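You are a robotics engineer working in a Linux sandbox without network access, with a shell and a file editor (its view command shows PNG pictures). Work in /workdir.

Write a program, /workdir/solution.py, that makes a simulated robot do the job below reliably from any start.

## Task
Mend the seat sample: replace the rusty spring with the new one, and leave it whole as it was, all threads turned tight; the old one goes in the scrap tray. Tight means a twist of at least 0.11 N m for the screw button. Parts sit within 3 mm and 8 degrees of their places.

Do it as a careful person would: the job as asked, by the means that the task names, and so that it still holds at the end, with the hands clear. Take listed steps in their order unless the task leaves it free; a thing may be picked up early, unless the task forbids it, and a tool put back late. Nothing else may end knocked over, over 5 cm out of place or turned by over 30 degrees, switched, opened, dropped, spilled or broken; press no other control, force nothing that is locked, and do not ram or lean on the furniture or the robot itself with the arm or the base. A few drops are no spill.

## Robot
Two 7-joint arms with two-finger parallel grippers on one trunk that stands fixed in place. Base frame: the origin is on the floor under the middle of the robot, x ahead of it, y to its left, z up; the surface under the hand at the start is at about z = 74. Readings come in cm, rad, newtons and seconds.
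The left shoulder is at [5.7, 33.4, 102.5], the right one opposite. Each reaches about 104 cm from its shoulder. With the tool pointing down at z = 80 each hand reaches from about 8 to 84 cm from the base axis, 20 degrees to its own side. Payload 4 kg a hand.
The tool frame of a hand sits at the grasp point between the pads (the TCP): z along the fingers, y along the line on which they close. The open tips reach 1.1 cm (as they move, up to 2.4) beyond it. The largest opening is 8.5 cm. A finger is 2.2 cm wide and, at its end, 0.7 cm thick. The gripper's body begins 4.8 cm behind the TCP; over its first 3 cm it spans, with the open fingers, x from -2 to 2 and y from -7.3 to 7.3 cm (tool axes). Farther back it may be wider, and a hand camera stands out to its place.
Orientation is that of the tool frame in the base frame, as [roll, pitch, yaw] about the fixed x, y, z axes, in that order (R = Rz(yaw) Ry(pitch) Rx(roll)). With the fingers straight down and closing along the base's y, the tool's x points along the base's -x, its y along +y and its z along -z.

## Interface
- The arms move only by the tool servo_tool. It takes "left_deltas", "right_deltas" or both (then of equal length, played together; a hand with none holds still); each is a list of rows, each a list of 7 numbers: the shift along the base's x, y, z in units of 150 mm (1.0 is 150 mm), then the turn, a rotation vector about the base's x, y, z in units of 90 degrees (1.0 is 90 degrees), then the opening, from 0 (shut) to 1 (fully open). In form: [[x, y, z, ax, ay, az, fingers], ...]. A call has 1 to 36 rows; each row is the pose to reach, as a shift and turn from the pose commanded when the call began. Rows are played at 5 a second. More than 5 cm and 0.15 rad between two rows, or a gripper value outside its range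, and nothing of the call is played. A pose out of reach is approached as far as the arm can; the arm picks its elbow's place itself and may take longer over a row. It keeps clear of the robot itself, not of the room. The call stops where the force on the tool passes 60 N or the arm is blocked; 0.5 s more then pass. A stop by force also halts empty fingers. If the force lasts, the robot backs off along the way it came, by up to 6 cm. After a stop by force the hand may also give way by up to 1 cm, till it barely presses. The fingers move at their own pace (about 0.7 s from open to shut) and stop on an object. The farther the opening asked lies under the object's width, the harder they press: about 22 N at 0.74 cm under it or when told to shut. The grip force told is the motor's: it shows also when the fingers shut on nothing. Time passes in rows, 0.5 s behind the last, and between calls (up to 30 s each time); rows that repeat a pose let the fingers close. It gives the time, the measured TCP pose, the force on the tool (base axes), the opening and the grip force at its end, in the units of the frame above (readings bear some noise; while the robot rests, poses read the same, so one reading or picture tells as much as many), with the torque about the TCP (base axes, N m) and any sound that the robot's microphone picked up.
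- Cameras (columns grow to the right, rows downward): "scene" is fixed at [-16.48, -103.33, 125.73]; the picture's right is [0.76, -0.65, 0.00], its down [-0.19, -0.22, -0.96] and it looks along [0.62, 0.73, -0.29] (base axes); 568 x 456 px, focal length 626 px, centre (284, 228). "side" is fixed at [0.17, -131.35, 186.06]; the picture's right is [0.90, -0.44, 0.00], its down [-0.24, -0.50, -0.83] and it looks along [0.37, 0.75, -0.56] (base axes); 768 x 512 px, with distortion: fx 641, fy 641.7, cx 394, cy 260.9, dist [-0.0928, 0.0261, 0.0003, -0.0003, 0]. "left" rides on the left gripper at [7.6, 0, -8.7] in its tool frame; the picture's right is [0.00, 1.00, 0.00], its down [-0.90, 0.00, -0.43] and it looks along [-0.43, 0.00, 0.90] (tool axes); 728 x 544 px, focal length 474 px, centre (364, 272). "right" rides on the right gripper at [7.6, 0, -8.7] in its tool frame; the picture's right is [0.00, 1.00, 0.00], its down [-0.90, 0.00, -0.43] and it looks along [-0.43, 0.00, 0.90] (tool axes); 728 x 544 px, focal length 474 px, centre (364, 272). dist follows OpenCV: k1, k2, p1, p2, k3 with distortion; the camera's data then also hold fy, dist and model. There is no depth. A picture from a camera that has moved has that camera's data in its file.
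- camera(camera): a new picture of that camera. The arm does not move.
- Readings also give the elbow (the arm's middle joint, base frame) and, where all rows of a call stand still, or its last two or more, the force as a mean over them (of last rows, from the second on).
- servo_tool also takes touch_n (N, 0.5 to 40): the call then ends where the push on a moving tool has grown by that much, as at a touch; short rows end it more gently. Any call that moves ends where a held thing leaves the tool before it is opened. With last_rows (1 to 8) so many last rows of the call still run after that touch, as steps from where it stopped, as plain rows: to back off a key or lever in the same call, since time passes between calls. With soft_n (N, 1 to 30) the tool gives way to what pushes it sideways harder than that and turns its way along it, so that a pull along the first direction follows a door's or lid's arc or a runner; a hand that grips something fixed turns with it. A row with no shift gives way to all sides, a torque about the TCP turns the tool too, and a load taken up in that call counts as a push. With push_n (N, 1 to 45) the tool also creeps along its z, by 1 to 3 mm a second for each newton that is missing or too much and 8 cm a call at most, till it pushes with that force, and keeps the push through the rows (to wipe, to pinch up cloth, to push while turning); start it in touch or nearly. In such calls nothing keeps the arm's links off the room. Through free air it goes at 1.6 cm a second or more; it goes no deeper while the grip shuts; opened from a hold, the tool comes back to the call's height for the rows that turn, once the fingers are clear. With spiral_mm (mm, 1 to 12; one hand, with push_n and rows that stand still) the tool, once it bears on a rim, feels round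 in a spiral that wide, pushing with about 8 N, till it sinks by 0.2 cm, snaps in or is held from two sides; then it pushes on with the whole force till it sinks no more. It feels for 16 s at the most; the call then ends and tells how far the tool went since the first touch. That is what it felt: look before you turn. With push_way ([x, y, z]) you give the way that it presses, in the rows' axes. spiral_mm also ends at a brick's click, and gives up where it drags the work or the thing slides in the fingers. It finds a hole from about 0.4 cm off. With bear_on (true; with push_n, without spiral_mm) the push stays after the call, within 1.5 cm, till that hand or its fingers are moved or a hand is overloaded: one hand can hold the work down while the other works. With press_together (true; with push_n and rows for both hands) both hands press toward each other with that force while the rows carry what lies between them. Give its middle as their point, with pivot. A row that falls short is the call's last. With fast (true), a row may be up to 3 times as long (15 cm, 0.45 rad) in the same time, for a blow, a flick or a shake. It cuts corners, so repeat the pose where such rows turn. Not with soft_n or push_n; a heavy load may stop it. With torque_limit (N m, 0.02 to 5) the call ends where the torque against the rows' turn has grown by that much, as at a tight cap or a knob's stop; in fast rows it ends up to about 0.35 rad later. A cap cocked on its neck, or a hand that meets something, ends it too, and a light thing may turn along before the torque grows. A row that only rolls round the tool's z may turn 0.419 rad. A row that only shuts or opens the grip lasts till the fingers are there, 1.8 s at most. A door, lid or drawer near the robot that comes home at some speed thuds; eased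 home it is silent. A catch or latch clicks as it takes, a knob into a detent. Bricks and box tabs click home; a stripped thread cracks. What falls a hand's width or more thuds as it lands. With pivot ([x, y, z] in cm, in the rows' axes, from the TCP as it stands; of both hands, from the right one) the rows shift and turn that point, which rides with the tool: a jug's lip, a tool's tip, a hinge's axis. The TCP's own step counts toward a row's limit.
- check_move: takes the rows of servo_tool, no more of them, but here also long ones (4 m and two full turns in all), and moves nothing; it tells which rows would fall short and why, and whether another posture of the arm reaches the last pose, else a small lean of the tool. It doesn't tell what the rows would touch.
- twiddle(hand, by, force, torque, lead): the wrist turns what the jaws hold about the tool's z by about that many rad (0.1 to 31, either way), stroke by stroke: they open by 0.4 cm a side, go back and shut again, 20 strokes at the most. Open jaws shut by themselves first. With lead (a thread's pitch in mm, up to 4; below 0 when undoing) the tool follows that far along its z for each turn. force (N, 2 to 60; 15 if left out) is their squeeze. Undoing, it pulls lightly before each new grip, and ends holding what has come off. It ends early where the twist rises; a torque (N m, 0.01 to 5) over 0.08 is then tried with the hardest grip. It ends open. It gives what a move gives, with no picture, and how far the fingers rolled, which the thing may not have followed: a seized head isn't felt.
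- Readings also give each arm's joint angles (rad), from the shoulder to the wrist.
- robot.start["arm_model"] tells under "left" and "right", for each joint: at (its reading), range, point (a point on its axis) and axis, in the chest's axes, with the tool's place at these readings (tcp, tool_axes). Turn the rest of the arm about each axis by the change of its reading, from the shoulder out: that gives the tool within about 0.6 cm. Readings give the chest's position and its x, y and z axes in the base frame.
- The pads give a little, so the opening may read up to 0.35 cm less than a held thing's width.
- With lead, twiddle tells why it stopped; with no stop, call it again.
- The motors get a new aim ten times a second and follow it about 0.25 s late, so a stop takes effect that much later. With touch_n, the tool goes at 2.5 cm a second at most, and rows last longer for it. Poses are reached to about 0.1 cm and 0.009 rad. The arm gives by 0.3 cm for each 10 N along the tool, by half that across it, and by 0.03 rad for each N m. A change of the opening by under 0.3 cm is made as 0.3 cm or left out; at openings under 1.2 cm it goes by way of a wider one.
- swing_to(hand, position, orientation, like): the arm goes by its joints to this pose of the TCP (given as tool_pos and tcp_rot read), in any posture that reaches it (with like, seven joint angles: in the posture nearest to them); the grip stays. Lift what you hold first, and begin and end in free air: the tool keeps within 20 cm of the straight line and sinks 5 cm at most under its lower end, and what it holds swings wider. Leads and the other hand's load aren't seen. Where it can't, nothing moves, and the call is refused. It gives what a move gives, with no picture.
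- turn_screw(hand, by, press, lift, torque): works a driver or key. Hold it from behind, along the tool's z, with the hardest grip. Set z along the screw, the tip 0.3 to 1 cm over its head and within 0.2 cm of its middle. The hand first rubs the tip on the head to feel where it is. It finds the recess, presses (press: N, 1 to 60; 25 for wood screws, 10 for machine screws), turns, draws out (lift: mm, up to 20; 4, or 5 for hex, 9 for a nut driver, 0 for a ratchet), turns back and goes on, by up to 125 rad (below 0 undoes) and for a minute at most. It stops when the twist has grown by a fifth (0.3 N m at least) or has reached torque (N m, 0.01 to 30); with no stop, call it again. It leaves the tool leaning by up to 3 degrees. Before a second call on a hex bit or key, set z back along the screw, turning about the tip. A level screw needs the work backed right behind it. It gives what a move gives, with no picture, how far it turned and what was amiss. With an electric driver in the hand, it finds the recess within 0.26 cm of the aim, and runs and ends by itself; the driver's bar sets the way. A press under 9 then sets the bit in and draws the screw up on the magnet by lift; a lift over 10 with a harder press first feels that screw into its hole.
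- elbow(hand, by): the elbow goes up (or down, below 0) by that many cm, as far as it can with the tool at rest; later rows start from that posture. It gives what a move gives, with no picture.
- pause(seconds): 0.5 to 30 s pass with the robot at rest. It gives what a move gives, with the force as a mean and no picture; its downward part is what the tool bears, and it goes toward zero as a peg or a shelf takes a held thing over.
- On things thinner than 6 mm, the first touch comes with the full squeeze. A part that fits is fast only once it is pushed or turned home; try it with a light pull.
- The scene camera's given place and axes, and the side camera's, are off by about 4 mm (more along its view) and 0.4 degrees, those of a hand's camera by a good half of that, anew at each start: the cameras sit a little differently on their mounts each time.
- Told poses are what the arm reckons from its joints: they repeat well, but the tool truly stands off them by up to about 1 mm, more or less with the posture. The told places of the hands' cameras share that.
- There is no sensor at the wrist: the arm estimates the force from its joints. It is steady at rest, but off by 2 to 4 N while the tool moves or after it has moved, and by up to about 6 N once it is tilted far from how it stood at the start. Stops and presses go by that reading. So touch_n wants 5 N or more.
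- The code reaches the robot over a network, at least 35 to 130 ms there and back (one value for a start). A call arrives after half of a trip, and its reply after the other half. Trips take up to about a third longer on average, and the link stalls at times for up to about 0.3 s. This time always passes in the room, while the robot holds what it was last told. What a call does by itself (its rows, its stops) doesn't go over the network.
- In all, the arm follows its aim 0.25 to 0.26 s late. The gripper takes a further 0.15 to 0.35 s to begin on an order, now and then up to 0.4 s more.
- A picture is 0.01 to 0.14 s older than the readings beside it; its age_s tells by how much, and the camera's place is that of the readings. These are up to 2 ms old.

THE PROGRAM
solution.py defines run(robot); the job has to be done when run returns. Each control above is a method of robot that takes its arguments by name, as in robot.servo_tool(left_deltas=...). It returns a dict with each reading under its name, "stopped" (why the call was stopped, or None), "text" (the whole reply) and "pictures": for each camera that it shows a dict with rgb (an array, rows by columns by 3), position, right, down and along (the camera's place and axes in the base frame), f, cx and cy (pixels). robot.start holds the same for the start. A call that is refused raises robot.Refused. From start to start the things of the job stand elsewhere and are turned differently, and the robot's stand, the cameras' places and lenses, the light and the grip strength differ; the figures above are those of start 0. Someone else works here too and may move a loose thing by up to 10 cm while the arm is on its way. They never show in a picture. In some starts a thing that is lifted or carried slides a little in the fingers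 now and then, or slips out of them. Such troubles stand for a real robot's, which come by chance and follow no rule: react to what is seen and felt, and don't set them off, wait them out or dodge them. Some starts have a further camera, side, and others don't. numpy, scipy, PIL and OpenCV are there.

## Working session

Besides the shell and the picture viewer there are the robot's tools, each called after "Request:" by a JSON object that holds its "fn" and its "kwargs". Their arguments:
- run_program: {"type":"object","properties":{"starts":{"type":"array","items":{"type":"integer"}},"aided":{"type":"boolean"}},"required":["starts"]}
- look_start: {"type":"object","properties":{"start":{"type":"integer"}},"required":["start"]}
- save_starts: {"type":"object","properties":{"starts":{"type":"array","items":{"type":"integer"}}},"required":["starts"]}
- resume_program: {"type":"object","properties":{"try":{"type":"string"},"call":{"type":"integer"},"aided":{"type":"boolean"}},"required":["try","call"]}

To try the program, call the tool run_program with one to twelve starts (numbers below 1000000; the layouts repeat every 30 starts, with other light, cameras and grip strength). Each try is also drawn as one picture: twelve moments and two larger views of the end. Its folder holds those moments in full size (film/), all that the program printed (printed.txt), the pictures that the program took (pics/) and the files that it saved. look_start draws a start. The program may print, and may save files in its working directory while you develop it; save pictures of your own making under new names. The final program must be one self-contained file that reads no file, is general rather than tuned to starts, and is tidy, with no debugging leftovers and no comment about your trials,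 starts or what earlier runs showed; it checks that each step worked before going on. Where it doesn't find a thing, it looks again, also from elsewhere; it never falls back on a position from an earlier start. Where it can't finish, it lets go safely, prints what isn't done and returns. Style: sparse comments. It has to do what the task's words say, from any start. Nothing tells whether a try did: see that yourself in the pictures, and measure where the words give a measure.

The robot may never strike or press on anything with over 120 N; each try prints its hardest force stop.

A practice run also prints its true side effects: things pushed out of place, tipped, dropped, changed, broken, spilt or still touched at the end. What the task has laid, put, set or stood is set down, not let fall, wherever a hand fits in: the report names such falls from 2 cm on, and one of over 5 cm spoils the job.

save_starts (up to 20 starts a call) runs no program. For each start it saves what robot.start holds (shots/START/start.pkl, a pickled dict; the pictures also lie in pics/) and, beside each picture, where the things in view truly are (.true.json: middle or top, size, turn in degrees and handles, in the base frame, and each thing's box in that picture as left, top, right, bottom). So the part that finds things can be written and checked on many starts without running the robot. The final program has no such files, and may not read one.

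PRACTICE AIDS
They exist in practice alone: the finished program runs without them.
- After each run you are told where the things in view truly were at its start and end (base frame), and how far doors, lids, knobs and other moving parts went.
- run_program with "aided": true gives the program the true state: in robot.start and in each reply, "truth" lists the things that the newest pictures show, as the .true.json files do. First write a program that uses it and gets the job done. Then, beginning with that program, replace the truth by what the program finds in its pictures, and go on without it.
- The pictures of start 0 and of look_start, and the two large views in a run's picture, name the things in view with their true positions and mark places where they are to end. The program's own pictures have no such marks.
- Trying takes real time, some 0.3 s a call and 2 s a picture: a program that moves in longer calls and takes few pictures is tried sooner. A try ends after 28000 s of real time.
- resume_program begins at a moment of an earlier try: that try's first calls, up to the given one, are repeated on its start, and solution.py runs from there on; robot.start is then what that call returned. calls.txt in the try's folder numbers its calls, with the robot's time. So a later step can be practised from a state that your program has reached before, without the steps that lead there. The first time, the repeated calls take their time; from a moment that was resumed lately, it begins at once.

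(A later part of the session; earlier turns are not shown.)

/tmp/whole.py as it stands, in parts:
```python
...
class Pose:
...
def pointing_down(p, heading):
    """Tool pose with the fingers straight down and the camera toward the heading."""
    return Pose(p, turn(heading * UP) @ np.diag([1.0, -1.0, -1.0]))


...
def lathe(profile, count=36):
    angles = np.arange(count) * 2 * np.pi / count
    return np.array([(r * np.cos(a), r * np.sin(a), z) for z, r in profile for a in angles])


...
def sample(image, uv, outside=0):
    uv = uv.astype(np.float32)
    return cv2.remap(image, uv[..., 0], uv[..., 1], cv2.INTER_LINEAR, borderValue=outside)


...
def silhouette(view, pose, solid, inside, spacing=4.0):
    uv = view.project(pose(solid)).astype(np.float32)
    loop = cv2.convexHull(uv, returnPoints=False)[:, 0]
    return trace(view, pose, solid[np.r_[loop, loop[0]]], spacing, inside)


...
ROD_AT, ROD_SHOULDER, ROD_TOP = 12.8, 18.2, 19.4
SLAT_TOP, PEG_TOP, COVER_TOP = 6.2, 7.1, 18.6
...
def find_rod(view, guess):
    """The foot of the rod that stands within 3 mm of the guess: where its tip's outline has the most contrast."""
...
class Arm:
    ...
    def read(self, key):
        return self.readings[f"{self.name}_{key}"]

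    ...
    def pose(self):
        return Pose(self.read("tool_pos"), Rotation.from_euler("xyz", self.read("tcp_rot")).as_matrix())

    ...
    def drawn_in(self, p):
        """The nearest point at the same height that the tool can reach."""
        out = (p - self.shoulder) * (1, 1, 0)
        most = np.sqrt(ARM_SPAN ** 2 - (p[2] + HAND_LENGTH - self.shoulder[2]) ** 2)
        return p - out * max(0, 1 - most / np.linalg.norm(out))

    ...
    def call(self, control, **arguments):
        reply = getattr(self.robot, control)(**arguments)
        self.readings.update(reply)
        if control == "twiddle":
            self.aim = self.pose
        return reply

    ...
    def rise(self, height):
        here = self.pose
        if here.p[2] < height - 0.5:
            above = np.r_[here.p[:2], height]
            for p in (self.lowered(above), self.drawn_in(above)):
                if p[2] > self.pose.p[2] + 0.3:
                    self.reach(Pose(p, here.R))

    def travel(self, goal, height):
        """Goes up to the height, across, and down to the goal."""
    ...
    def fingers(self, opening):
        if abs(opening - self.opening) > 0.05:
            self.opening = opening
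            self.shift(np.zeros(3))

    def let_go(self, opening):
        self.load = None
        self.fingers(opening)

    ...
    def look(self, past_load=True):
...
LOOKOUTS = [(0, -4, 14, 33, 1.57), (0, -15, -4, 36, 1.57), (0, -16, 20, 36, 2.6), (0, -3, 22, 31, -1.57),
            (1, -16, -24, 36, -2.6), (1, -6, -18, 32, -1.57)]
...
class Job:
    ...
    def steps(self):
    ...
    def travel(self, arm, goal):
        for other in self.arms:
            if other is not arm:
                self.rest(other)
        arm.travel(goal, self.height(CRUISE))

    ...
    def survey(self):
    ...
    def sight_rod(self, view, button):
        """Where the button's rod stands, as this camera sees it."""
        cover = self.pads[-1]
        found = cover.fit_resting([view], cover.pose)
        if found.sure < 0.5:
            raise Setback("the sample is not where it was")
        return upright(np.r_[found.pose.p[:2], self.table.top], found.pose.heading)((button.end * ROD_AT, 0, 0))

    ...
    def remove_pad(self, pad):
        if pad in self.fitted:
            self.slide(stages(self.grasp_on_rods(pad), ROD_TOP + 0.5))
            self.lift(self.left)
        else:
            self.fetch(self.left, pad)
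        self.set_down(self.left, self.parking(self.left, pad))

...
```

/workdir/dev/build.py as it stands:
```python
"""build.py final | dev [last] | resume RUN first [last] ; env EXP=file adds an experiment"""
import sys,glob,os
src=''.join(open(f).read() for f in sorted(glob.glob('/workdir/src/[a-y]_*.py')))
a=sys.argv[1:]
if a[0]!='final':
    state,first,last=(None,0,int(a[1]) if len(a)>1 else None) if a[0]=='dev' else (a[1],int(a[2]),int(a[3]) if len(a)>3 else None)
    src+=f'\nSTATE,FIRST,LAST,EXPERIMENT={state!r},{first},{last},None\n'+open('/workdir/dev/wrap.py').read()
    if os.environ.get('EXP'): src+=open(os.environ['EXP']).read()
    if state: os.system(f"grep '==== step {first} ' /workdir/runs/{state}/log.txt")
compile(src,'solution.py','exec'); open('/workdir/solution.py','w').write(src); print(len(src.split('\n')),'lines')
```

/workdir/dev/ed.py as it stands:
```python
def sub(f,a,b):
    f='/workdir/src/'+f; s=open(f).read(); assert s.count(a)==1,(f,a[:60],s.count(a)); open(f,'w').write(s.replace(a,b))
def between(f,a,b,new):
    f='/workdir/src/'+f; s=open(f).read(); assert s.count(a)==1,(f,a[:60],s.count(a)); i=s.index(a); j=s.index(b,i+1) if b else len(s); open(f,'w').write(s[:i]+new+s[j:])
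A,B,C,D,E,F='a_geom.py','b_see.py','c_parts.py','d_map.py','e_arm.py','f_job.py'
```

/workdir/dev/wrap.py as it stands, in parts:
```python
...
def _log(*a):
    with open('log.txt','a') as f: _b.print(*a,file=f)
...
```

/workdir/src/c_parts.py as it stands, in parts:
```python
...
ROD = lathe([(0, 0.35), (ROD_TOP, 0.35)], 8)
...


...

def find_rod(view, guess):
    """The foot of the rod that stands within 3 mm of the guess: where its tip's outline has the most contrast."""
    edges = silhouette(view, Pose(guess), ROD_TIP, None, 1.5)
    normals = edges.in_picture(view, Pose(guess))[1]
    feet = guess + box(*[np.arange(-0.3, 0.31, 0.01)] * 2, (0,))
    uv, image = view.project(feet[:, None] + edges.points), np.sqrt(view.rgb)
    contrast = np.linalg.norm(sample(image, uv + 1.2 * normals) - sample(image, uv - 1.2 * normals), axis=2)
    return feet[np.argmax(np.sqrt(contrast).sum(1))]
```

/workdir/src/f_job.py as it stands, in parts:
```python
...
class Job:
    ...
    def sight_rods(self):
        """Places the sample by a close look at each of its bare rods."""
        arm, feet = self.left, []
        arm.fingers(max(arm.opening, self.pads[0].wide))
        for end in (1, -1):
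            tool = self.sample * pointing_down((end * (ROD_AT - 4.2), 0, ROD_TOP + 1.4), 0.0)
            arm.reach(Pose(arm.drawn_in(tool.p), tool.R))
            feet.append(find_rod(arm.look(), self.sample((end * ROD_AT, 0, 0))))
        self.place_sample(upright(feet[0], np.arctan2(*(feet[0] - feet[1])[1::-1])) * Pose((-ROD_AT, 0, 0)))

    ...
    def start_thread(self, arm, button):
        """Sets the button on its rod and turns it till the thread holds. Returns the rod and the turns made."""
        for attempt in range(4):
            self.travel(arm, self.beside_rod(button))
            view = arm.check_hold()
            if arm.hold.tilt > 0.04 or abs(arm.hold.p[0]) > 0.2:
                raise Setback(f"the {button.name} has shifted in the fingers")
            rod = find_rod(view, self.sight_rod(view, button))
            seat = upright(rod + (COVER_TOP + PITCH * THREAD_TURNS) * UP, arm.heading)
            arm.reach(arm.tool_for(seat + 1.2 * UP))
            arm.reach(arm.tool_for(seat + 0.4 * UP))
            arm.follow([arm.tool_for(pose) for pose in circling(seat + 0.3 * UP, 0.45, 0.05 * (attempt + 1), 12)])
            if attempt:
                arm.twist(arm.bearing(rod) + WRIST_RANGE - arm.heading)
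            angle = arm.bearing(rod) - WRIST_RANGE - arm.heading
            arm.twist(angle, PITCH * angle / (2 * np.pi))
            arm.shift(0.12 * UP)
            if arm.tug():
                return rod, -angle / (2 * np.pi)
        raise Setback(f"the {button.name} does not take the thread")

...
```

View /tmp/m.png

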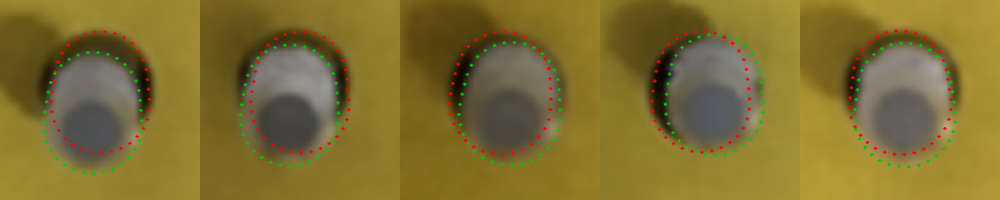

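```bash
cd /workdir; cat > /tmp/p.py <<'E'
exec(open('dev/ed.py').read())
sub(C,'ROD_TIP = lathe([(18.25, 0.315), (19.0, 0.325), (19.3, 0.2)], 24)\n','')
sub(C,'def find_rod(view, guess):','def find_rod(view, guess, covered):')
sub(C,'''    edges = silhouette(view, Pose(guess), ROD_TIP, None, 1.5)
''','''    tip = lathe([(COVER_TOP if covered else 18.25, 0.315), (19.0, 0.325), (19.3, 0.2)], 24)
    edges = silhouette(view, Pose(guess), tip, None, 1.5)
''')
sub(F,'self.sample((end * ROD_AT, 0, 0))))','self.sample((end * ROD_AT, 0, 0)), self.pads[-1] in self.fitted))')
sub(F,'find_rod(view, self.sight_rod(view, button))','find_rod(view, self.sight_rod(view, button), covered=True)')
E
python3 /tmp/p.py; sed -i "s/lambda r,v,g:f\"{r} moved/lambda r,v,g,*a,**k:f\"{r} moved/" dev/wrap.py
cat > dev/x3.py <<'E'

# drop each part once on its way and take pictures of where it lands
import random as _r
class Dropped(Exception): pass
_play=Arm.play; _ARM=[None]
def _pl(self,steps,**o):
    if _ARM[0] is None or not self.load or len(steps)<=_ARM[0]:
        if _ARM[0] is not None and self.load: _ARM[0]-=len(steps)
        return _play(self,steps,**o)
    k=_ARM[0]; _ARM[0]=None; steps=steps[:k+3]
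    rows=[[*map(float,np.r_[np.divide(s,15),np.divide(v,np.pi/2)]),(self.opening if i<k else min(8.5,self.width+1.0))/8.5] for i,(s,v) in enumerate(steps)]
    self.call('servo_tool',**{self.name+'_deltas':rows}); self.opening=rows[-1][6]*8.5; self.aim=self.pose; self.load=None
    raise Dropped
Arm.play=_pl
_lift=Job.lift
def _lf(self,arm):
    _lift(self,arm); n={Pad:9,Button:11,Spring:22}[type(arm.load)]; _ARM[0]=_r.randrange(n)
Job.lift=_lf
def EXPERIMENT(job):
    _r.seed(round(job.left.readings['left_tool_pos'][0]*100)); job.survey()
    for (title,step,args),part in zip(job.steps()[1:9],job.buttons+job.pads[::-1]+[job.rusty,job.spring]):
        _log('====','step',0,title)
        try: step(*args); _log('NODROP',part.name); _ARM[0]=None; continue
        except Dropped: pass
        except Setback as e:
            _log('SETBACK',e); _ARM[0]=None; job.left.let_go(8.5); job.right.let_go(8.5); job.left.rise(99); return
        arm=max(job.arms,key=lambda a:np.linalg.norm(a.pose.p-a.shoulder-(30,-a.side,8))); p=arm.pose.p; _log('DROP',part.name,p,'call',_N[0])
        arm.call('pause',seconds=2); arm.fingers(8.5)
        for h in(1.57,-1.0):
            job.travel(arm,pointing_down(arm.drawn_in(np.r_[p[:2]+6*np.array([np.cos(h),np.sin(h)]),107]),h)); arm.look()
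        for k,x,y,z,h in LOOKOUTS[:3]:
            job.travel(job.left,pointing_down(job.left.drawn_in(np.r_[job.sample.p[:2]+(x,y),74+z]),h)); job.left.look()
        _log('ENDDROP'); part.pose=None
        if isinstance(part,Pad):
            t=[t for t in job.left.readings['truth'] if t['name']==part.name]
            if t and t[0]['centre'][2]>84:
                _log('ONSAMPLE')
                if t[0]['tilt']>8 or abs(t[0]['centre'][0]-job.sample.p[0])>.5: return
                job.fitted.append(part); Job.lift=_lift
                try: job.remove_pad(part)
                except Setback as e: _log('SETBACK',e); job.left.let_go(7); job.left.rise(99); return
                Job.lift=_lf
E
EXP=dev/x3.py python3 dev/build.py dev; cat dev/mock.py | head -40
```

```text
1537 lines
"""dry run of solution.py against a crude mock: catches python errors and refused rows only"""
import pickle,sys,os,numpy as np,shutil
from scipy.spatial.transform import Rotation as Ro
S=int(sys.argv[1]) if len(sys.argv)>1 else 0; chaos=float(sys.argv[2]) if len(sys.argv)>2 else 0
rng=np.random.default_rng(int(sys.argv[3]) if len(sys.argv)>3 else 0)
shutil.rmtree('/tmp/mock',ignore_errors=True); os.makedirs('/tmp/mock'); os.chdir('/tmp/mock')
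G={'__name__':'sol'}; import types; m=types.ModuleType('sol'); sys.modules['sol']=m; G=m.__dict__
exec(compile(open('/workdir/solution.py').read(),'/workdir/solution.py','exec'),G)
class Rb:
    class Refused(Exception): pass
    def __init__(s):
        s.start=pickle.load(open(f'/workdir/shots/{S}/start.pkl','rb')); s.r={k:v for k,v in s.start.items() if k not in('pictures','arm_model')}; s.moved=0; s.turns=0; s.n=0
    def R(s,h): return Ro.from_euler('xyz',s.r[h+'_tcp_rot']).as_matrix()
    def reply(s,stop=None): s.n+=1; return dict(s.r,stopped=stop,text='')
    def servo_tool(s,left_deltas=None,right_deltas=None,**o):
        h='left' if left_deltas else 'right'; D=np.array(left_deltas or right_deltas); assert len(D)<=36,len(D)
        d=np.diff(np.r_[np.zeros((1,7)),D],axis=0); assert np.linalg.norm(d[:,:3],axis=1).max()*15<=5 and 0<=D[:,6].min() and D[:,6].max()<=1
        a=np.linalg.norm(d[:,3:6],axis=1).max()*np.pi/2; assert a<=.15 or (a<=.419 and abs(d[:,3:5]).max()<1e-3),a
        job=JOB[0]; arm=getattr(job,h); p=np.array(s.r[h+'_tool_pos']); sh=D[-1,:3]*15; stop=None; roll=D[-1,5]*np.pi/2
        part=arm.load
        if part and 'button' in part.name and abs(p[2]-95.6)<.8 and abs(abs(p[1]-job.sample.p[1])-12.8)<1:
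            if abs(roll)>.1: part.mock=getattr(part,'mock',0)+roll/6.283
            if getattr(part,'mock',0)<-.1 and 'torque_limit' in o: stop='torque'; part.mock=-.1
            if getattr(part,'mock',0)<6 and abs(sh[2])>.2 and abs(sh[2])<.35 and len(D)==1: sh=sh*0
        if o.get('touch_n') and not part and p[2]+sh[2]<74+G['finger_reach'](D[-1,6]*8.5): sh[2]=74+G['finger_reach'](0)-p[2]; stop='touch'
        if o.get('touch_n') and rng.random()<chaos: sh*=.5; stop='touch'
        b0=arm.bearing(p); s.r[h+'_tool_pos']=list(p+sh); s.r[h+'_tcp_rot']=list(Ro.from_matrix(Ro.from_rotvec(D[-1,3:6]*np.pi/2).as_matrix()@s.R(h)).as_euler('xyz'))
        q=list(s.r[h+'_joint angles']); q[6]+=-arm.side*(roll-(arm.bearing(p+sh)-b0)); s.r[h+'_joint angles']=q
        s.r[h+'_gripper_width']=D[-1,6]*8.5+(.6 if part and rng.random()>chaos/10 else 0); s.r['time']+=.2*len(D)+.6; s.r[h+'_gripper_force']=10*(s.r[h+'_gripper_width']>D[-1,6]*8.5+.1)
        if arm.slack(p+sh)<-.3: print('mock: beyond reach',h,(p+sh).round(1))
        return s.reply(stop)
    def elbow(s,hand,by): return s.reply()
    def pause(s,**k): return s.reply()
    def twiddle(s,hand,**k): s.r[hand+'_gripper_width']=4.6; return dict(s.reply('twist'),text='stopped: the twist at the wrist rose to the torque asked for')
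    def camera(s,camera):
        p=dict(s.start['pictures'][camera]); R0=Ro.from_euler('xyz',s.start[camera+'_tcp_rot']).as_matrix(); R=s.R(camera)@R0.T
        p['position']=R@(np.array(p['position'])-s.start[camera+'_tool_pos'])+s.r[camera+'_tool_pos']
        for k in('right','down','along'): p[k]=R@np.array(p[k])
        return dict(s.reply(),pictures={camera:p})
rb=Rb(); JOB=[None]; init=G['Job'].__init__
```

```bash
cd /workdir; sed -i "s/job.left.readings\['truth'\]/job.left.readings.get('truth',[])/" dev/x3.py; EXP=dev/x3.py python3 dev/build.py dev; python3 dev/mock.py 1 | tail -5; grep -c "^DROP" /tmp/mock/log.txt
```

```text
1537 lines
mock done 698 646
8
```

Request:
{"fn": "run_program", "kwargs": {"starts": [60,62,65,71,73,76,82,87], "aided": true}}

```text
start 60: the program ran to its end; ended at 654 s after 393 calls; force stops 0; side effects: none; picture: runs/022_start60/film.png
truly, at the start (base frame, cm): frame block middle [60.5, 21.3, 77.9], turned -90.0 degrees; frame block middle [60.5, -4.3, 77.9], turned -90.0 degrees; seat slat middle [60.5, 8.5, 80.1], turned -90.0 degrees; spring middle [60.5, 16.6, 83.2], turned -90.0 degrees; spring middle [58.0, 32.7, 77.0], turned 35.0 degrees; spring middle [60.5, 5.8, 83.2], turned -90.0 degrees; spring middle [60.5, 0.4, 83.2], turned -90.0 degrees; edge foam block middle [60.5, 21.3, 83.2], turned -90.0 degrees; edge foam block middle [60.5, -4.3, 83.2], turned -90.0 degrees; felt pad middle [60.5, 8.5, 86.8], turned -90.0 degrees; firm foam pad middle [60.5, 8.5, 88.3], turned -90.0 degrees; soft foam pad middle [60.5, 8.5, 90.0], turned -90.0 degrees; cover pad middle [60.5, 8.5, 91.7], turned -90.0 degrees; screw button middle [60.5, 21.3, 93.4], turned -90.0 degrees; screw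 button middle [60.5, -4.3, 93.4], turned -90.0 degrees; rusty spring middle [60.5, 11.2, 83.2], turned -90.0 degrees
truly, at the end (base frame, cm): frame block middle [60.5, 21.3, 77.9], turned -90.0 degrees; frame block middle [60.5, -4.3, 77.9], turned -90.0 degrees; seat slat middle [60.5, 8.5, 80.1], turned -90.0 degrees; spring middle [60.5, 16.6, 83.2], turned -90.0 degrees; spring middle [58.0, 32.7, 77.0], turned 35.0 degrees; spring middle [60.5, 5.8, 83.2], turned -90.0 degrees; spring middle [60.5, 0.4, 83.2], turned -90.0 degrees; edge foam block middle [60.5, 21.3, 83.2], turned -90.0 degrees; edge foam block middle [60.5, -4.3, 83.2], turned -90.0 degrees; felt pad middle [60.5, 8.5, 86.8], turned -90.0 degrees; firm foam pad middle [60.4, 8.6, 92.9], turned -91.0 degrees; soft foam pad middle [46.6, 8.9, 74.8], turned -91.0 degrees; cover pad middle [52.4, 8.8, 76.2], turned -91.0 degrees; screw button middle [73.1, 26.9, 74.9], turned 3.0 degrees; screw button middle [65.1, -22.3, 74.9], turned -79.0 degrees; rusty spring middle [60.5, 11.2, 83.2], turned -90.0 degrees

start 62: the program ran to its end; ended at 575 s after 327 calls; force stops 0; side effects: none; picture: runs/022_start62/film.png
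truly, at the start (base frame, cm): frame block middle [55.5, 26.3, 77.9], turned -90.0 degrees; frame block middle [55.5, 0.7, 77.9], turned -90.0 degrees; seat slat middle [55.5, 13.5, 80.1], turned -90.0 degrees; spring middle [55.5, 21.6, 83.2], turned -90.0 degrees; spring middle [40.5, 35.1, 77.0], turned 51.0 degrees; spring middle [55.5, 10.8, 83.2], turned -90.0 degrees; spring middle [55.5, 5.4, 83.2], turned -90.0 degrees; edge foam block middle [55.5, 26.3, 83.2], turned -90.0 degrees; edge foam block middle [55.5, 0.7, 83.2], turned -90.0 degrees; felt pad middle [55.5, 13.5, 86.8], turned -90.0 degrees; firm foam pad middle [55.5, 13.5, 88.3], turned -90.0 degrees; soft foam pad middle [55.5, 13.5, 90.0], turned -90.0 degrees; cover pad middle [55.5, 13.5, 91.7], turned -90.0 degrees; screw button middle [55.5, 26.3, 93.4], turned -90.0 degrees; screw button middle [55.5, 0.7, 93.4], turned -90.0 degrees; rusty spring middle [55.5, 16.2, 83.2], turned -90.0 degrees
truly, at the end (base frame, cm): frame block middle [55.5, 26.3, 77.9], turned -90.0 degrees; frame block middle [55.5, 0.7, 77.9], turned -90.0 degrees; seat slat middle [55.5, 13.5, 80.1], turned -90.0 degrees; spring middle [55.5, 21.6, 83.2], turned -90.0 degrees; spring middle [40.5, 35.1, 77.0], turned 51.0 degrees; spring middle [55.5, 10.8, 83.2], turned -90.0 degrees; spring middle [55.5, 5.4, 83.2], turned -90.0 degrees; edge foam block middle [55.5, 26.3, 83.2], turned -90.0 degrees; edge foam block middle [55.6, 0.7, 83.2], turned -90.0 degrees; felt pad middle [55.6, 13.5, 86.8], turned -90.0 degrees; firm foam pad middle [55.5, 13.5, 88.3], turned -90.0 degrees; soft foam pad middle [40.7, 13.2, 76.6], turned -88.0 degrees; cover pad middle [41.1, 12.9, 74.9], turned -90.0 degrees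; screw button middle [56.4, 40.0, 74.9], turned 2.0 degrees; screw button middle [55.7, -7.0, 74.9], turned -68.0 degrees; rusty spring middle [55.5, 16.2, 83.2], turned -90.0 degrees

start 65: the program ran to its end; ended at 728 s after 474 calls; force stops 0; side effects: seat spring on the floor; seat spring rusty was dropped, not set down; picture: runs/022_start65/film.png
truly, at the start (base frame, cm): frame block middle [65.5, 31.3, 77.9], turned -90.0 degrees; frame block middle [65.5, 5.7, 77.9], turned -90.0 degrees; seat slat middle [65.5, 18.5, 80.1], turned -90.0 degrees; spring middle [65.5, 26.6, 83.2], turned -90.0 degrees; spring middle [54.4, 43.7, 77.0], turned 71.0 degrees; spring middle [65.5, 15.8, 83.2], turned -90.0 degrees; spring middle [65.5, 10.4, 83.2], turned -90.0 degrees; edge foam block middle [65.5, 31.3, 83.2], turned -90.0 degrees; edge foam block middle [65.5, 5.7, 83.2], turned -90.0 degrees; felt pad middle [65.5, 18.5, 86.8], turned -90.0 degrees; firm foam pad middle [65.5, 18.5, 88.3], turned -90.0 degrees; soft foam pad middle [65.5, 18.5, 90.0], turned -90.0 degrees; cover pad middle [65.5, 18.5, 91.7], turned -90.0 degrees; screw button middle [65.5, 31.3, 93.4], turned -90.0 degrees; screw button middle [65.5, 5.7, 93.4], turned -90.0 degrees; rusty spring middle [65.5, 21.2, 83.2], turned -90.0 degrees
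truly, at the end (base frame, cm): frame block middle [65.5, 31.3, 77.9], turned -90.0 degrees; frame block middle [65.5, 5.7, 77.9], turned -90.0 degrees; seat slat middle [65.5, 18.5, 80.1], turned -90.0 degrees; spring middle [65.5, 26.6, 83.2], turned -90.0 degrees; spring middle [51.5, 5.0, 2.5], turned -61.0 degrees; spring middle [65.5, 15.8, 83.2], turned -90.0 degrees; spring middle [65.5, 10.4, 83.2], turned -90.0 degrees; edge foam block middle [65.6, 31.3, 83.2], turned -89.0 degrees; edge foam block middle [65.5, 5.7, 83.2], turned -90.0 degrees; felt pad middle [58.8, 19.1, 76.3], turned -90.0 degrees; firm foam pad middle [56.9, 19.1, 76.6], turned -90.0 degrees; soft foam pad middle [49.8, 19.4, 76.6], turned -88.0 degrees; cover pad middle [51.6, 19.0, 74.9], turned -90.0 degrees; screw button middle [61.6, 37.6, 74.9], turned -11.0 degrees; screw button middle [46.9, -19.5, 74.9], turned -50.0 degrees; rusty spring middle [59.6, 20.1, 81.3], turned -119.0 degrees

start 71: the program ran to its end; ended at 517 s after 307 calls; force stops 0; side effects: none; picture: runs/022_start71/film.png
truly, at the start (base frame, cm): frame block middle [60.5, 26.3, 77.9], turned -90.0 degrees; frame block middle [60.5, 0.7, 77.9], turned -90.0 degrees; seat slat middle [60.5, 13.5, 80.1], turned -90.0 degrees; spring middle [60.5, 21.6, 83.2], turned -90.0 degrees; spring middle [43.9, 27.8, 77.0], turned 84.0 degrees; spring middle [60.5, 10.8, 83.2], turned -90.0 degrees; spring middle [60.5, 5.4, 83.2], turned -90.0 degrees; edge foam block middle [60.5, 26.3, 83.2], turned -90.0 degrees; edge foam block middle [60.5, 0.7, 83.2], turned -90.0 degrees; felt pad middle [60.5, 13.5, 86.8], turned -90.0 degrees; firm foam pad middle [60.5, 13.5, 88.3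], turned -90.0 degrees; soft foam pad middle [60.5, 13.5, 90.0], turned -90.0 degrees; cover pad middle [60.5, 13.5, 91.7], turned -90.0 degrees; screw button middle [60.5, 26.3, 93.4], turned -90.0 degrees; screw button middle [60.5, 0.7, 93.4], turned -90.0 degrees; rusty spring middle [60.5, 16.2, 83.2], turned -90.0 degrees
truly, at the end (base frame, cm): frame block middle [60.5, 0.7, 77.9], turned -90.0 degrees; seat slat middle [60.5, 13.5, 80.1], turned -90.0 degrees; spring middle [43.9, 27.8, 77.0], turned 84.0 degrees; edge foam block middle [60.5, 0.7, 83.2], turned -90.0 degrees; felt pad middle [60.5, 13.5, 86.8], turned -90.0 degrees; firm foam pad middle [60.5, 13.5, 88.3], turned -90.0 degrees; soft foam pad middle [60.5, 13.5, 90.0], turned -90.0 degrees; cover pad middle [47.9, 9.9, 74.9], turned -103.0 degrees; screw button middle [57.6, 40.1, 74.9], turned -7.0 degrees; screw button middle [45.4, -2.0, 76.7], turned -12.0 degrees; scrap tray top [48.5, -13.5, 74.4], turned -90.0 degrees; seat sample plinth middle [60.5, 13.5, 83.7], turned -90.0 degrees; seat sample leaflet middle [84.3, -4.0, 87.3], turned -73.0 degrees; scrap tray middle [48.5, -13.5, 75.5], turned -90.0 degrees; teal card box right front ear middle [47.9, -45.8, 74.1], turned to -0.0 degrees (shut 90.0, open 0.0); stain lifter bottle middle [58.5, -30.0, 75.0], turned -2.0 degrees
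truly, parts that move: teal card box right front ear turns from 90 (shut) to 0 (open) degrees: -0 at the start, -0 to -0 on the way, -0 at the end

start 73: the program ran to its end; ended at 688 s after 442 calls; force stops 0; side effects: seat spring rusty was dropped, not set down; picture: runs/022_start73/film.png
truly, at the start (base frame, cm): frame block middle [55.5, 21.3, 77.9], turned -90.0 degrees; frame block middle [55.5, -4.3, 77.9], turned -90.0 degrees; seat slat middle [55.5, 8.5, 80.1], turned -90.0 degrees; spring middle [55.5, 16.6, 83.2], turned -90.0 degrees; spring middle [37.6, 14.2, 77.0], turned -128.0 degrees; spring middle [55.5, 5.8, 83.2], turned -90.0 degrees; spring middle [55.5, 0.4, 83.2], turned -90.0 degrees; edge foam block middle [55.5, 21.3, 83.2], turned -90.0 degrees; edge foam block middle [55.5, -4.3, 83.2], turned -90.0 degrees; felt pad middle [55.5, 8.5, 86.8], turned -90.0 degrees; firm foam pad middle [55.5, 8.5, 88.3], turned -90.0 degrees; soft foam pad middle [55.5, 8.5, 90.0], turned -90.0 degrees; cover pad middle [55.5, 8.5, 91.7], turned -90.0 degrees; screw button middle [55.5, 21.3, 93.4], turned -90.0 degrees; screw button middle [55.5, -4.3, 93.4], turned -90.0 degrees; rusty spring middle [55.5, 11.2, 83.2], turned -90.0 degrees
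truly, at the end (base frame, cm): frame block middle [55.5, 21.3, 77.9], turned -90.0 degrees; frame block middle [55.5, -4.3, 77.9], turned -90.0 degrees; seat slat middle [55.5, 8.5, 80.1], turned -90.0 degrees; spring middle [55.5, 16.6, 83.2], turned -90.0 degrees; spring middle [55.5, 11.2, 83.2], turned -158.0 degrees; spring middle [55.5, 5.8, 83.2], turned -90.0 degrees; spring middle [55.5, 0.4, 83.2], turned -90.0 degrees; edge foam block middle [55.5, 21.3, 83.2], turned -90.0 degrees; edge foam block middle [55.5, -4.3, 83.2], turned -90.0 degrees; felt pad middle [77.5, 17.9, 74.6], turned -92.0 degrees; firm foam pad middle [63.8, 12.8, 76.9], turned -90.0 degrees; soft foam pad middle [74.3, 17.5, 75.9], turned -92.0 degrees; cover pad middle [66.5, 15.7, 74.9], turned -90.0 degrees; screw button middle [54.8, 33.9, 74.9], turned -10.0 degrees; screw button middle [57.0, -17.9, 74.9], turned -42.0 degrees; rusty spring middle [41.1, -19.7, 77.8], turned -89.0 degrees

start 76: the program ran to its end; ended at 452 s after 264 calls; force stops 0; side effects: none; picture: runs/022_start76/film.png
truly, at the start (base frame, cm): frame block middle [60.5, 21.3, 77.9], turned -90.0 degrees; frame block middle [60.5, -4.3, 77.9], turned -90.0 degrees; seat slat middle [60.5, 8.5, 80.1], turned -90.0 degrees; spring middle [60.5, 16.6, 83.2], turned -90.0 degrees; spring middle [73.2, 18.9, 77.0], turned -96.0 degrees; spring middle [60.5, 5.8, 83.2], turned -90.0 degrees; spring middle [60.5, 0.4, 83.2], turned -90.0 degrees; edge foam block middle [60.5, 21.3, 83.2], turned -90.0 degrees; edge foam block middle [60.5, -4.3, 83.2], turned -90.0 degrees; felt pad middle [60.5, 8.5, 86.8], turned -90.0 degrees; firm foam pad middle [60.5, 8.5, 88.3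], turned -90.0 degrees; soft foam pad middle [60.5, 8.5, 90.0], turned -90.0 degrees; cover pad middle [60.5, 8.5, 91.7], turned -90.0 degrees; screw button middle [60.5, 21.3, 93.4], turned -90.0 degrees; screw button middle [60.5, -4.3, 93.4], turned -90.0 degrees; rusty spring middle [60.5, 11.2, 83.2], turned -90.0 degrees
truly, at the end (base frame, cm): frame block middle [60.5, 21.3, 77.9], turned -90.0 degrees; frame block middle [60.5, -4.3, 77.9], turned -90.0 degrees; seat slat middle [60.5, 8.5, 80.1], turned -90.0 degrees; spring middle [60.5, 16.6, 83.2], turned -90.0 degrees; spring middle [73.2, 18.9, 77.0], turned -96.0 degrees; spring middle [60.5, 5.8, 83.2], turned -90.0 degrees; spring middle [60.5, 0.4, 83.2], turned -90.0 degrees; edge foam block middle [60.5, 21.3, 83.2], turned -90.0 degrees; edge foam block middle [60.5, -4.3, 83.2], turned -90.0 degrees; felt pad middle [60.5, 8.5, 86.8], turned -90.0 degrees; firm foam pad middle [60.5, 8.5, 88.3], turned -90.0 degrees; soft foam pad middle [60.5, 8.5, 90.0], turned -90.0 degrees; cover pad middle [48.0, 8.4, 74.9], turned -94.0 degrees; screw button middle [48.9, 20.9, 76.7], turned -17.0 degrees; screw button middle [61.2, -20.5, 74.9], turned -37.0 degrees; rusty spring middle [60.5, 11.2, 83.2], turned -90.0 degrees

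start 82: the program ran to its end; ended at 442 s after 245 calls; force stops 0; side effects: none; picture: runs/022_start82/film.png
truly, at the start (base frame, cm): frame block middle [60.5, 26.3, 77.9], turned -90.0 degrees; frame block middle [60.5, 0.7, 77.9], turned -90.0 degrees; seat slat middle [60.5, 13.5, 80.1], turned -90.0 degrees; spring middle [60.5, 21.6, 83.2], turned -90.0 degrees; spring middle [47.4, 21.3, 77.0], turned 26.0 degrees; spring middle [60.5, 10.8, 83.2], turned -90.0 degrees; spring middle [60.5, 5.4, 83.2], turned -90.0 degrees; edge foam block middle [60.5, 26.3, 83.2], turned -90.0 degrees; edge foam block middle [60.5, 0.7, 83.2], turned -90.0 degrees; felt pad middle [60.5, 13.5, 86.8], turned -90.0 degrees; firm foam pad middle [60.5, 13.5, 88.3], turned -90.0 degrees; soft foam pad middle [60.5, 13.5, 90.0], turned -90.0 degrees; cover pad middle [60.5, 13.5, 91.7], turned -90.0 degrees; screw button middle [60.5, 26.3, 93.4], turned -90.0 degrees; screw button middle [60.5, 0.7, 93.4], turned -90.0 degrees; rusty spring middle [60.5, 16.2, 83.2], turned -90.0 degrees
truly, at the end (base frame, cm): frame block middle [60.5, 26.3, 77.9], turned -90.0 degrees; frame block middle [60.5, 0.7, 77.9], turned -90.0 degrees; seat slat middle [60.5, 13.5, 80.1], turned -90.0 degrees; spring middle [60.5, 21.6, 83.2], turned -90.0 degrees; spring middle [47.4, 21.3, 77.0], turned 26.0 degrees; spring middle [60.5, 10.8, 83.2], turned -90.0 degrees; spring middle [60.5, 5.4, 83.2], turned -90.0 degrees; edge foam block middle [60.5, 26.3, 83.2], turned -90.0 degrees; edge foam block middle [60.5, 0.7, 83.2], turned -90.0 degrees; felt pad middle [60.5, 13.5, 86.8], turned -90.0 degrees; firm foam pad middle [60.5, 13.5, 88.3],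 turned -90.0 degrees; soft foam pad middle [60.5, 13.5, 90.0], turned -90.0 degrees; cover pad middle [62.3, 22.6, 91.7], turned -135.0 degrees; screw button middle [74.0, 27.9, 74.9], turned -33.0 degrees; screw button middle [47.0, 0.9, 74.9], turned 0.0 degrees; rusty spring middle [60.5, 16.2, 83.2], turned -90.0 degrees

start 87: the program ran to its end; ended at 677 s after 442 calls; force stops 0; side effects: seat spring rusty was dropped, not set down; picture: runs/022_start87/film.png
truly, at the start (base frame, cm): frame block middle [55.5, 26.3, 77.9], turned -90.0 degrees; frame block middle [55.5, 0.7, 77.9], turned -90.0 degrees; seat slat middle [55.5, 13.5, 80.1], turned -90.0 degrees; spring middle [55.5, 21.6, 83.2], turned -90.0 degrees; spring middle [54.4, 40.6, 77.0], turned 4.0 degrees; spring middle [55.5, 10.8, 83.2], turned -90.0 degrees; spring middle [55.5, 5.4, 83.2], turned -90.0 degrees; edge foam block middle [55.5, 26.3, 83.2], turned -90.0 degrees; edge foam block middle [55.5, 0.7, 83.2], turned -90.0 degrees; felt pad middle [55.5, 13.5, 86.8], turned -90.0 degrees; firm foam pad middle [55.5, 13.5, 88.3], turned -90.0 degrees; soft foam pad middle [55.5, 13.5, 90.0], turned -90.0 degrees; cover pad middle [55.5, 13.5, 91.7], turned -90.0 degrees; screw button middle [55.5, 26.3, 93.4], turned -90.0 degrees; screw button middle [55.5, 0.7, 93.4], turned -90.0 degrees; rusty spring middle [55.5, 16.2, 83.2], turned -90.0 degrees
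truly, at the end (base frame, cm): frame block middle [55.5, 26.3, 77.9], turned -90.0 degrees; frame block middle [55.5, 0.7, 77.9], turned -90.0 degrees; seat slat middle [55.5, 13.5, 80.1], turned -90.0 degrees; spring middle [55.5, 21.6, 83.2], turned -90.0 degrees; spring middle [55.4, 16.2, 83.2], turned 57.0 degrees; spring middle [55.5, 10.8, 83.2], turned -90.0 degrees; spring middle [55.5, 5.4, 83.2], turned -90.0 degrees; edge foam block middle [55.5, 26.3, 83.2], turned -90.0 degrees; edge foam block middle [55.6, 0.7, 83.2], turned -90.0 degrees; felt pad middle [40.9, 14.1, 78.0], turned -91.0 degrees; firm foam pad middle [42.0, 14.1, 76.5], turned -90.0 degrees; soft foam pad middle [41.8, 14.1, 74.8], turned -90.0 degrees; cover pad middle [47.5, 13.7, 76.2], turned -90.0 degrees; screw button middle [66.0, 29.4, 74.9], turned -9.0 degrees; screw button middle [55.2, -7.6, 74.9], turned -26.0 degrees; rusty spring middle [43.2, -17.1, 77.4], turned -82.0 degrees
```

```bash
cd /workdir && ls && wc -l src/*.py && cat src/a_geom.py src/b_see.py
```

```text
dev
pics
runs
shots
solution.py
src
start0
   91 src/a_geom.py
  177 src/b_see.py
  157 src/c_parts.py
  107 src/d_map.py
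  246 src/e_arm.py
  614 src/f_job.py
 1392 total
"""Mends the seat sample: buttons off, pads off, springs swapped, pads on, buttons tight.

Lengths are in cm and angles in rad. A part's own frame has its origin in the middle of
its foot, z up and, for long parts, x along its length.
"""
import itertools
from dataclasses import dataclass

import cv2
import numpy as np
from scipy.spatial.transform import Rotation

UP = np.array([0.0, 0.0, 1.0])


def turn(vector):
    return Rotation.from_rotvec(vector).as_matrix()


def turn_vector(matrix):
    return Rotation.from_matrix(matrix).as_rotvec()


def wrap(angle):
    return (angle + np.pi) % (2 * np.pi) - np.pi


def ramp(count):
    return np.arange(1, count + 1) / count


class Pose:
    def __init__(self, p=(0, 0, 0), R=np.eye(3)):
        self.p = np.array(p, float)
        self.R = np.array(R, float)

    def __call__(self, points):
        return np.asarray(points, float) @ self.R.T + self.p

    def __mul__(self, other):
        return Pose(self(other.p), self.R @ other.R)

    def __add__(self, shift):
        return Pose(self.p + shift, self.R)

    def inverse(self):
        return Pose(-self.p @ self.R, self.R.T)

    @property
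    def heading(self):
        return np.arctan2(self.R[1, 0], self.R[0, 0])

    @property
    def tilt(self):
        return np.arccos(min(1.0, abs(self.R[2, 2])))


def upright(p, heading=0.0):
    return Pose(p, turn(heading * UP))


def leaning(pivot, vector):
    return Pose(pivot, turn(vector)) * Pose(np.negative(pivot))


def pointing_down(p, heading):
    """Tool pose with the fingers straight down and the camera toward the heading."""
    return Pose(p, turn(heading * UP) @ np.diag([1.0, -1.0, -1.0]))


def finger_reach(opening):
    """How far the finger tips stand beyond the TCP."""
    return np.sqrt(5.7 ** 2 - (opening / 2 - 0.55) ** 2) - 3.24


def box(xs, ys, zs):
    return np.array([(x, y, z) for x in xs for y in ys for z in zs], float)


def rounded_box(length, width, height, radius):
    corners = box((-1, 1), (-1, 1), (-1, 1))
    ways = box(*[(0, 0.5, 1)] * 3)[1:]
    ways /= np.linalg.norm(ways, axis=1, keepdims=True)
    core = np.array([length, width, height]) / 2 - radius
    return (corners[:, None] * (core + radius * ways)).reshape(-1, 3) + height / 2 * UP


def lathe(profile, count=36):
    angles = np.arange(count) * 2 * np.pi / count
    return np.array([(r * np.cos(a), r * np.sin(a), z) for z, r in profile for a in angles])


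# Colours as ranges of log(red/green), log(blue/green) and brightness, all relative to the table.
COLOURS = {
    "wood": ((-0.12, 0.10), (-0.24, 0.20), (-0.75, 9)),
    "yellow": ((-0.17, 0.14), (-3, -0.33), (-1.4, 9)),
    "pink": ((0.0, 0.32), (0.24, 0.55), (-0.95, 9)),
    "blue": ((-1.2, -0.32), (0.45, 1.1), (-1.3, 9)),
    "green": ((-0.8, -0.28), (-0.25, 0.22), (-1.3, 9)),
    "grey": ((-0.27, -0.06), (0.20, 0.52), (-1.25, 9)),
    "rust": ((0.16, 0.75), (-0.8, 0.05), (-1.9, 9)),
    "red": ((0.36, 2.0), (-0.08, 0.7), (-2.0, 9)),
}


def log_colour(rgb):
    level = np.log(cv2.GaussianBlur(rgb.astype(np.float32), (0, 0), 0.8) + 2)
    return np.dstack([level[..., 0] - level[..., 1], level[..., 2] - level[..., 1], level[..., 1]])


def table_colour(rgb):
    """The commonest warm colour in the picture."""
    colours = log_colour(rgb)[::3, ::3].reshape(-1, 3)
    middle = np.array([0.2, -0.38, 5.1])
    for spread in (1.0, 0.6, 0.6):
        near = (np.abs(colours - middle) < spread * np.array([0.2, 0.22, 0.9])).all(1)
        if near.any():
            middle = np.median(colours[near], axis=0)
    return middle


def sample(image, uv, outside=0):
    uv = uv.astype(np.float32)
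    return cv2.remap(image, uv[..., 0], uv[..., 1], cv2.INTER_LINEAR, borderValue=outside)


class View:
    """A hand camera's picture; mount is the camera's pose in the tool frame."""

    def __init__(self, picture, tool, opening, mount, table):
        self.camera = tool * mount
        self.tool = tool
        self.focal = picture["f"]
        self.centre = np.array([picture["cx"], picture["cy"]]) - 0.5
        self.rgb = cv2.GaussianBlur(picture["rgb"].astype(np.float32), (0, 0), 0.7)
        self.colour = log_colour(picture["rgb"]) - table
        self.masks = {}
        self.glare = (self.rgb.max(2) > 244).astype(np.float32)
        self.open = np.zeros(self.rgb.shape[:2], np.float32)
        self.open[3:-3, 3:-3] = 1
        inner, tip = opening / 2 - 0.03, finger_reach(opening)
        for side in (1, -1):
            for solid in (box((-1.2, 1.25), (inner, inner + 1.0), (tip + 0.1, tip - 3.9)),
                          box((-0.9, 0.9), (inner + 0.5, inner + 1.8), (tip - 0.6, tip - 4.5)),
                          box((-1.0, 1.6), (inner + 0.3, 8.0), (tip - 3.2, -6.0))):
                self.hide(tool(solid * (1, side, 1)))

    def hide(self, points):
        cv2.fillConvexPoly(self.open, cv2.convexHull(self.project(points).astype(np.int32)), 0)

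    def project(self, points):
        local = (points - self.camera.p) @ self.camera.R
        return self.centre + self.focal * local[..., :2] / np.maximum(local[..., 2:], 0.5)

    def mask(self, name):
        if name not in self.masks:
            low, high = np.array(COLOURS[name]).T
            self.masks[name] = ((self.colour > low) & (self.colour < high)).all(2).astype(np.float32)
        return self.masks[name]

    def nearest_edges(self, uv, normals, reach, inside):
        """Signed distance along each normal to the likeliest edge, and that edge's strength.

        inside names the colour behind the edge, or is "dark" for the darker side, or None.
        """
        steps = np.arange(-reach - 4, reach + 4.1, 0.5)
        lines = uv[:, None] + normals[:, None] * steps[:, None]
        along = normals[:, None, ::-1] * (1, -1)
        profile = np.sqrt(sum(sample(self.rgb, lines + k * along) for k in (-1, 0, 1)) / 3)
        change = profile[:, 10:-6] - profile[:, 6:-10]
        strength = np.maximum(change.sum(2), 0) / 1.7 if inside == "dark" else np.linalg.norm(change, axis=2)
        steps = steps[8:-8]
        score = np.minimum(strength, 1.5 + 0.2 * strength) * np.exp(-0.5 * (steps / reach) ** 2)
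        gate = np.ones_like(score)
        if inside in COLOURS:
            match = sample(self.mask(inside), lines)
            maybe = np.maximum(match, 0.5 * sample(self.glare, lines))
            gate = (maybe[:, :-16] + maybe[:, 3:-13]) / 2 * (1 - 0.35 * (match[:, 16:] + match[:, 13:-3]))
        peak = np.zeros(score.shape, bool)
        peak[:, 1:-1] = (strength[:, 1:-1] >= strength[:, :-2]) & (strength[:, 1:-1] > strength[:, 2:])
        rows, best = np.arange(len(uv)), np.argmax(score * gate * peak, axis=1)
        left, top, right = (strength[rows, np.clip(best + k, 0, len(steps) - 1)] for k in (-1, 0, 1))
        between = 0.25 * (right - left) / np.maximum(2 * top - left - right, 1e-6)
        return steps[best] + np.clip(between, -0.25, 0.25), top * (gate * peak)[rows, best]


@dataclass
class Edges:
    """Points on a model's edges, with the next point along each so that the inside lies to its right."""
    points: np.ndarray
    ahead: np.ndarray
    inside: str

    def in_picture(self, view, pose):
        uv = view.project(pose(self.points))
        normals = (view.project(pose(self.ahead)) - uv)[:, ::-1] * (1, -1)
        return uv, normals / (np.linalg.norm(normals, axis=1, keepdims=True) + 1e-9)


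def trace(view, pose, corners, spacing, inside):
    """Edge points at even steps in the picture along the line through the corners."""
    steps = np.diff(view.project(pose(corners)), axis=0)
    run = np.r_[0, np.cumsum(np.linalg.norm(steps, axis=1))]
    count = int(np.clip(run[-1] / spacing, 4, 600))
    at = (np.arange(count) + 0.5) * run[-1] / count
    points, ahead = (np.array([np.interp(at + k, run, c) for c in corners.T]).T for k in (0, 0.3))
    return Edges(points, ahead, inside)


def silhouette(view, pose, solid, inside, spacing=4.0):
    uv = view.project(pose(solid)).astype(np.float32)
    loop = cv2.convexHull(uv, returnPoints=False)[:, 0]
    return trace(view, pose, solid[np.r_[loop, loop[0]]], spacing, inside)


@dataclass
class Fit:
    """match is the share of the edges in view that were found; sure also needs them to fix every direction."""
    pose: Pose
    match: float = 0.0
    sure: float = 0.0
    seen: float = 0.0


def fit(views, start, model, spread, reaches, pivot=(0, 0, 0), width=1.0, masked=True):
    """Moves a model until its edges lie on those in the pictures.

    model(view, pose) lists its Edges. spread is how far off the start may be: shifts along
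    the model's axes, turns about them, and a change of width, the model's scale along y.
    """
    def moved(state, scaled=True):
        x = state * spread
        pose = start * Pose(x[:3] + pivot, turn(x[3:6])) * Pose(np.negative(pivot))
        return pose * Pose(R=np.diag([1, width + x[6], 1])) if scaled else pose

    def misses(state):
        pose = moved(state)
        return np.concatenate([((view.project(pose(points)) - uv) * normals).sum(1)
                               for view, points, uv, normals, _ in found])

    state = np.zeros(7)
    for reach in reaches:
        found, total, pose = [], 0, moved(state)
        for view in views:
            for edges in model(view, pose):
                uv, normals = edges.in_picture(view, pose)
                keep = np.minimum(*(sample(view.open, (uv + k * normals)[None])[0] for k in (-2, 2))) > 0.99
                keep |= not masked
                total += len(uv)
                if keep.any():
                    uv, normals = uv[keep], normals[keep]
                    offset, strength = view.nearest_edges(uv, normals, reach, edges.inside)
                    found.append((view, edges.points[keep], uv + normals * offset[:, None], normals, strength))
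        if not found:
            return Fit(start)
        clear = np.clip(np.concatenate([item[4] for item in found]) / 0.25 - 0.5, 0, 1)
        for scale in np.array([0.5, 0.3, 0.2, 0.15]) * reach + 0.2:
            miss = misses(state)
            slopes = np.array([misses(state + step) - miss for step in np.eye(7) * 1e-3]).T / 1e-3
            trust = clear / (1 + (miss / scale) ** 2) ** 2 / (2 * scale) ** 2
            state -= np.linalg.solve(slopes.T * trust @ slopes + np.eye(7), slopes.T @ (trust * miss) + state)
    good = clear * (np.abs(misses(state)) < 0.65 * reaches[-1])
    ways = np.concatenate([normals @ view.camera.R[:2, :2].T for view, _, _, normals, _ in found])
    ways /= np.linalg.norm(ways, axis=1, keepdims=True) + 1e-9
    worst = np.linalg.eigvals(np.linalg.solve(ways.T @ ways + np.eye(2), ways.T * good @ ways)).real.min()
    return Fit(moved(state, scaled=False), good.mean(), np.sqrt(good.mean() * max(worst, 0)),
               len(views) * len(good) / total)
```

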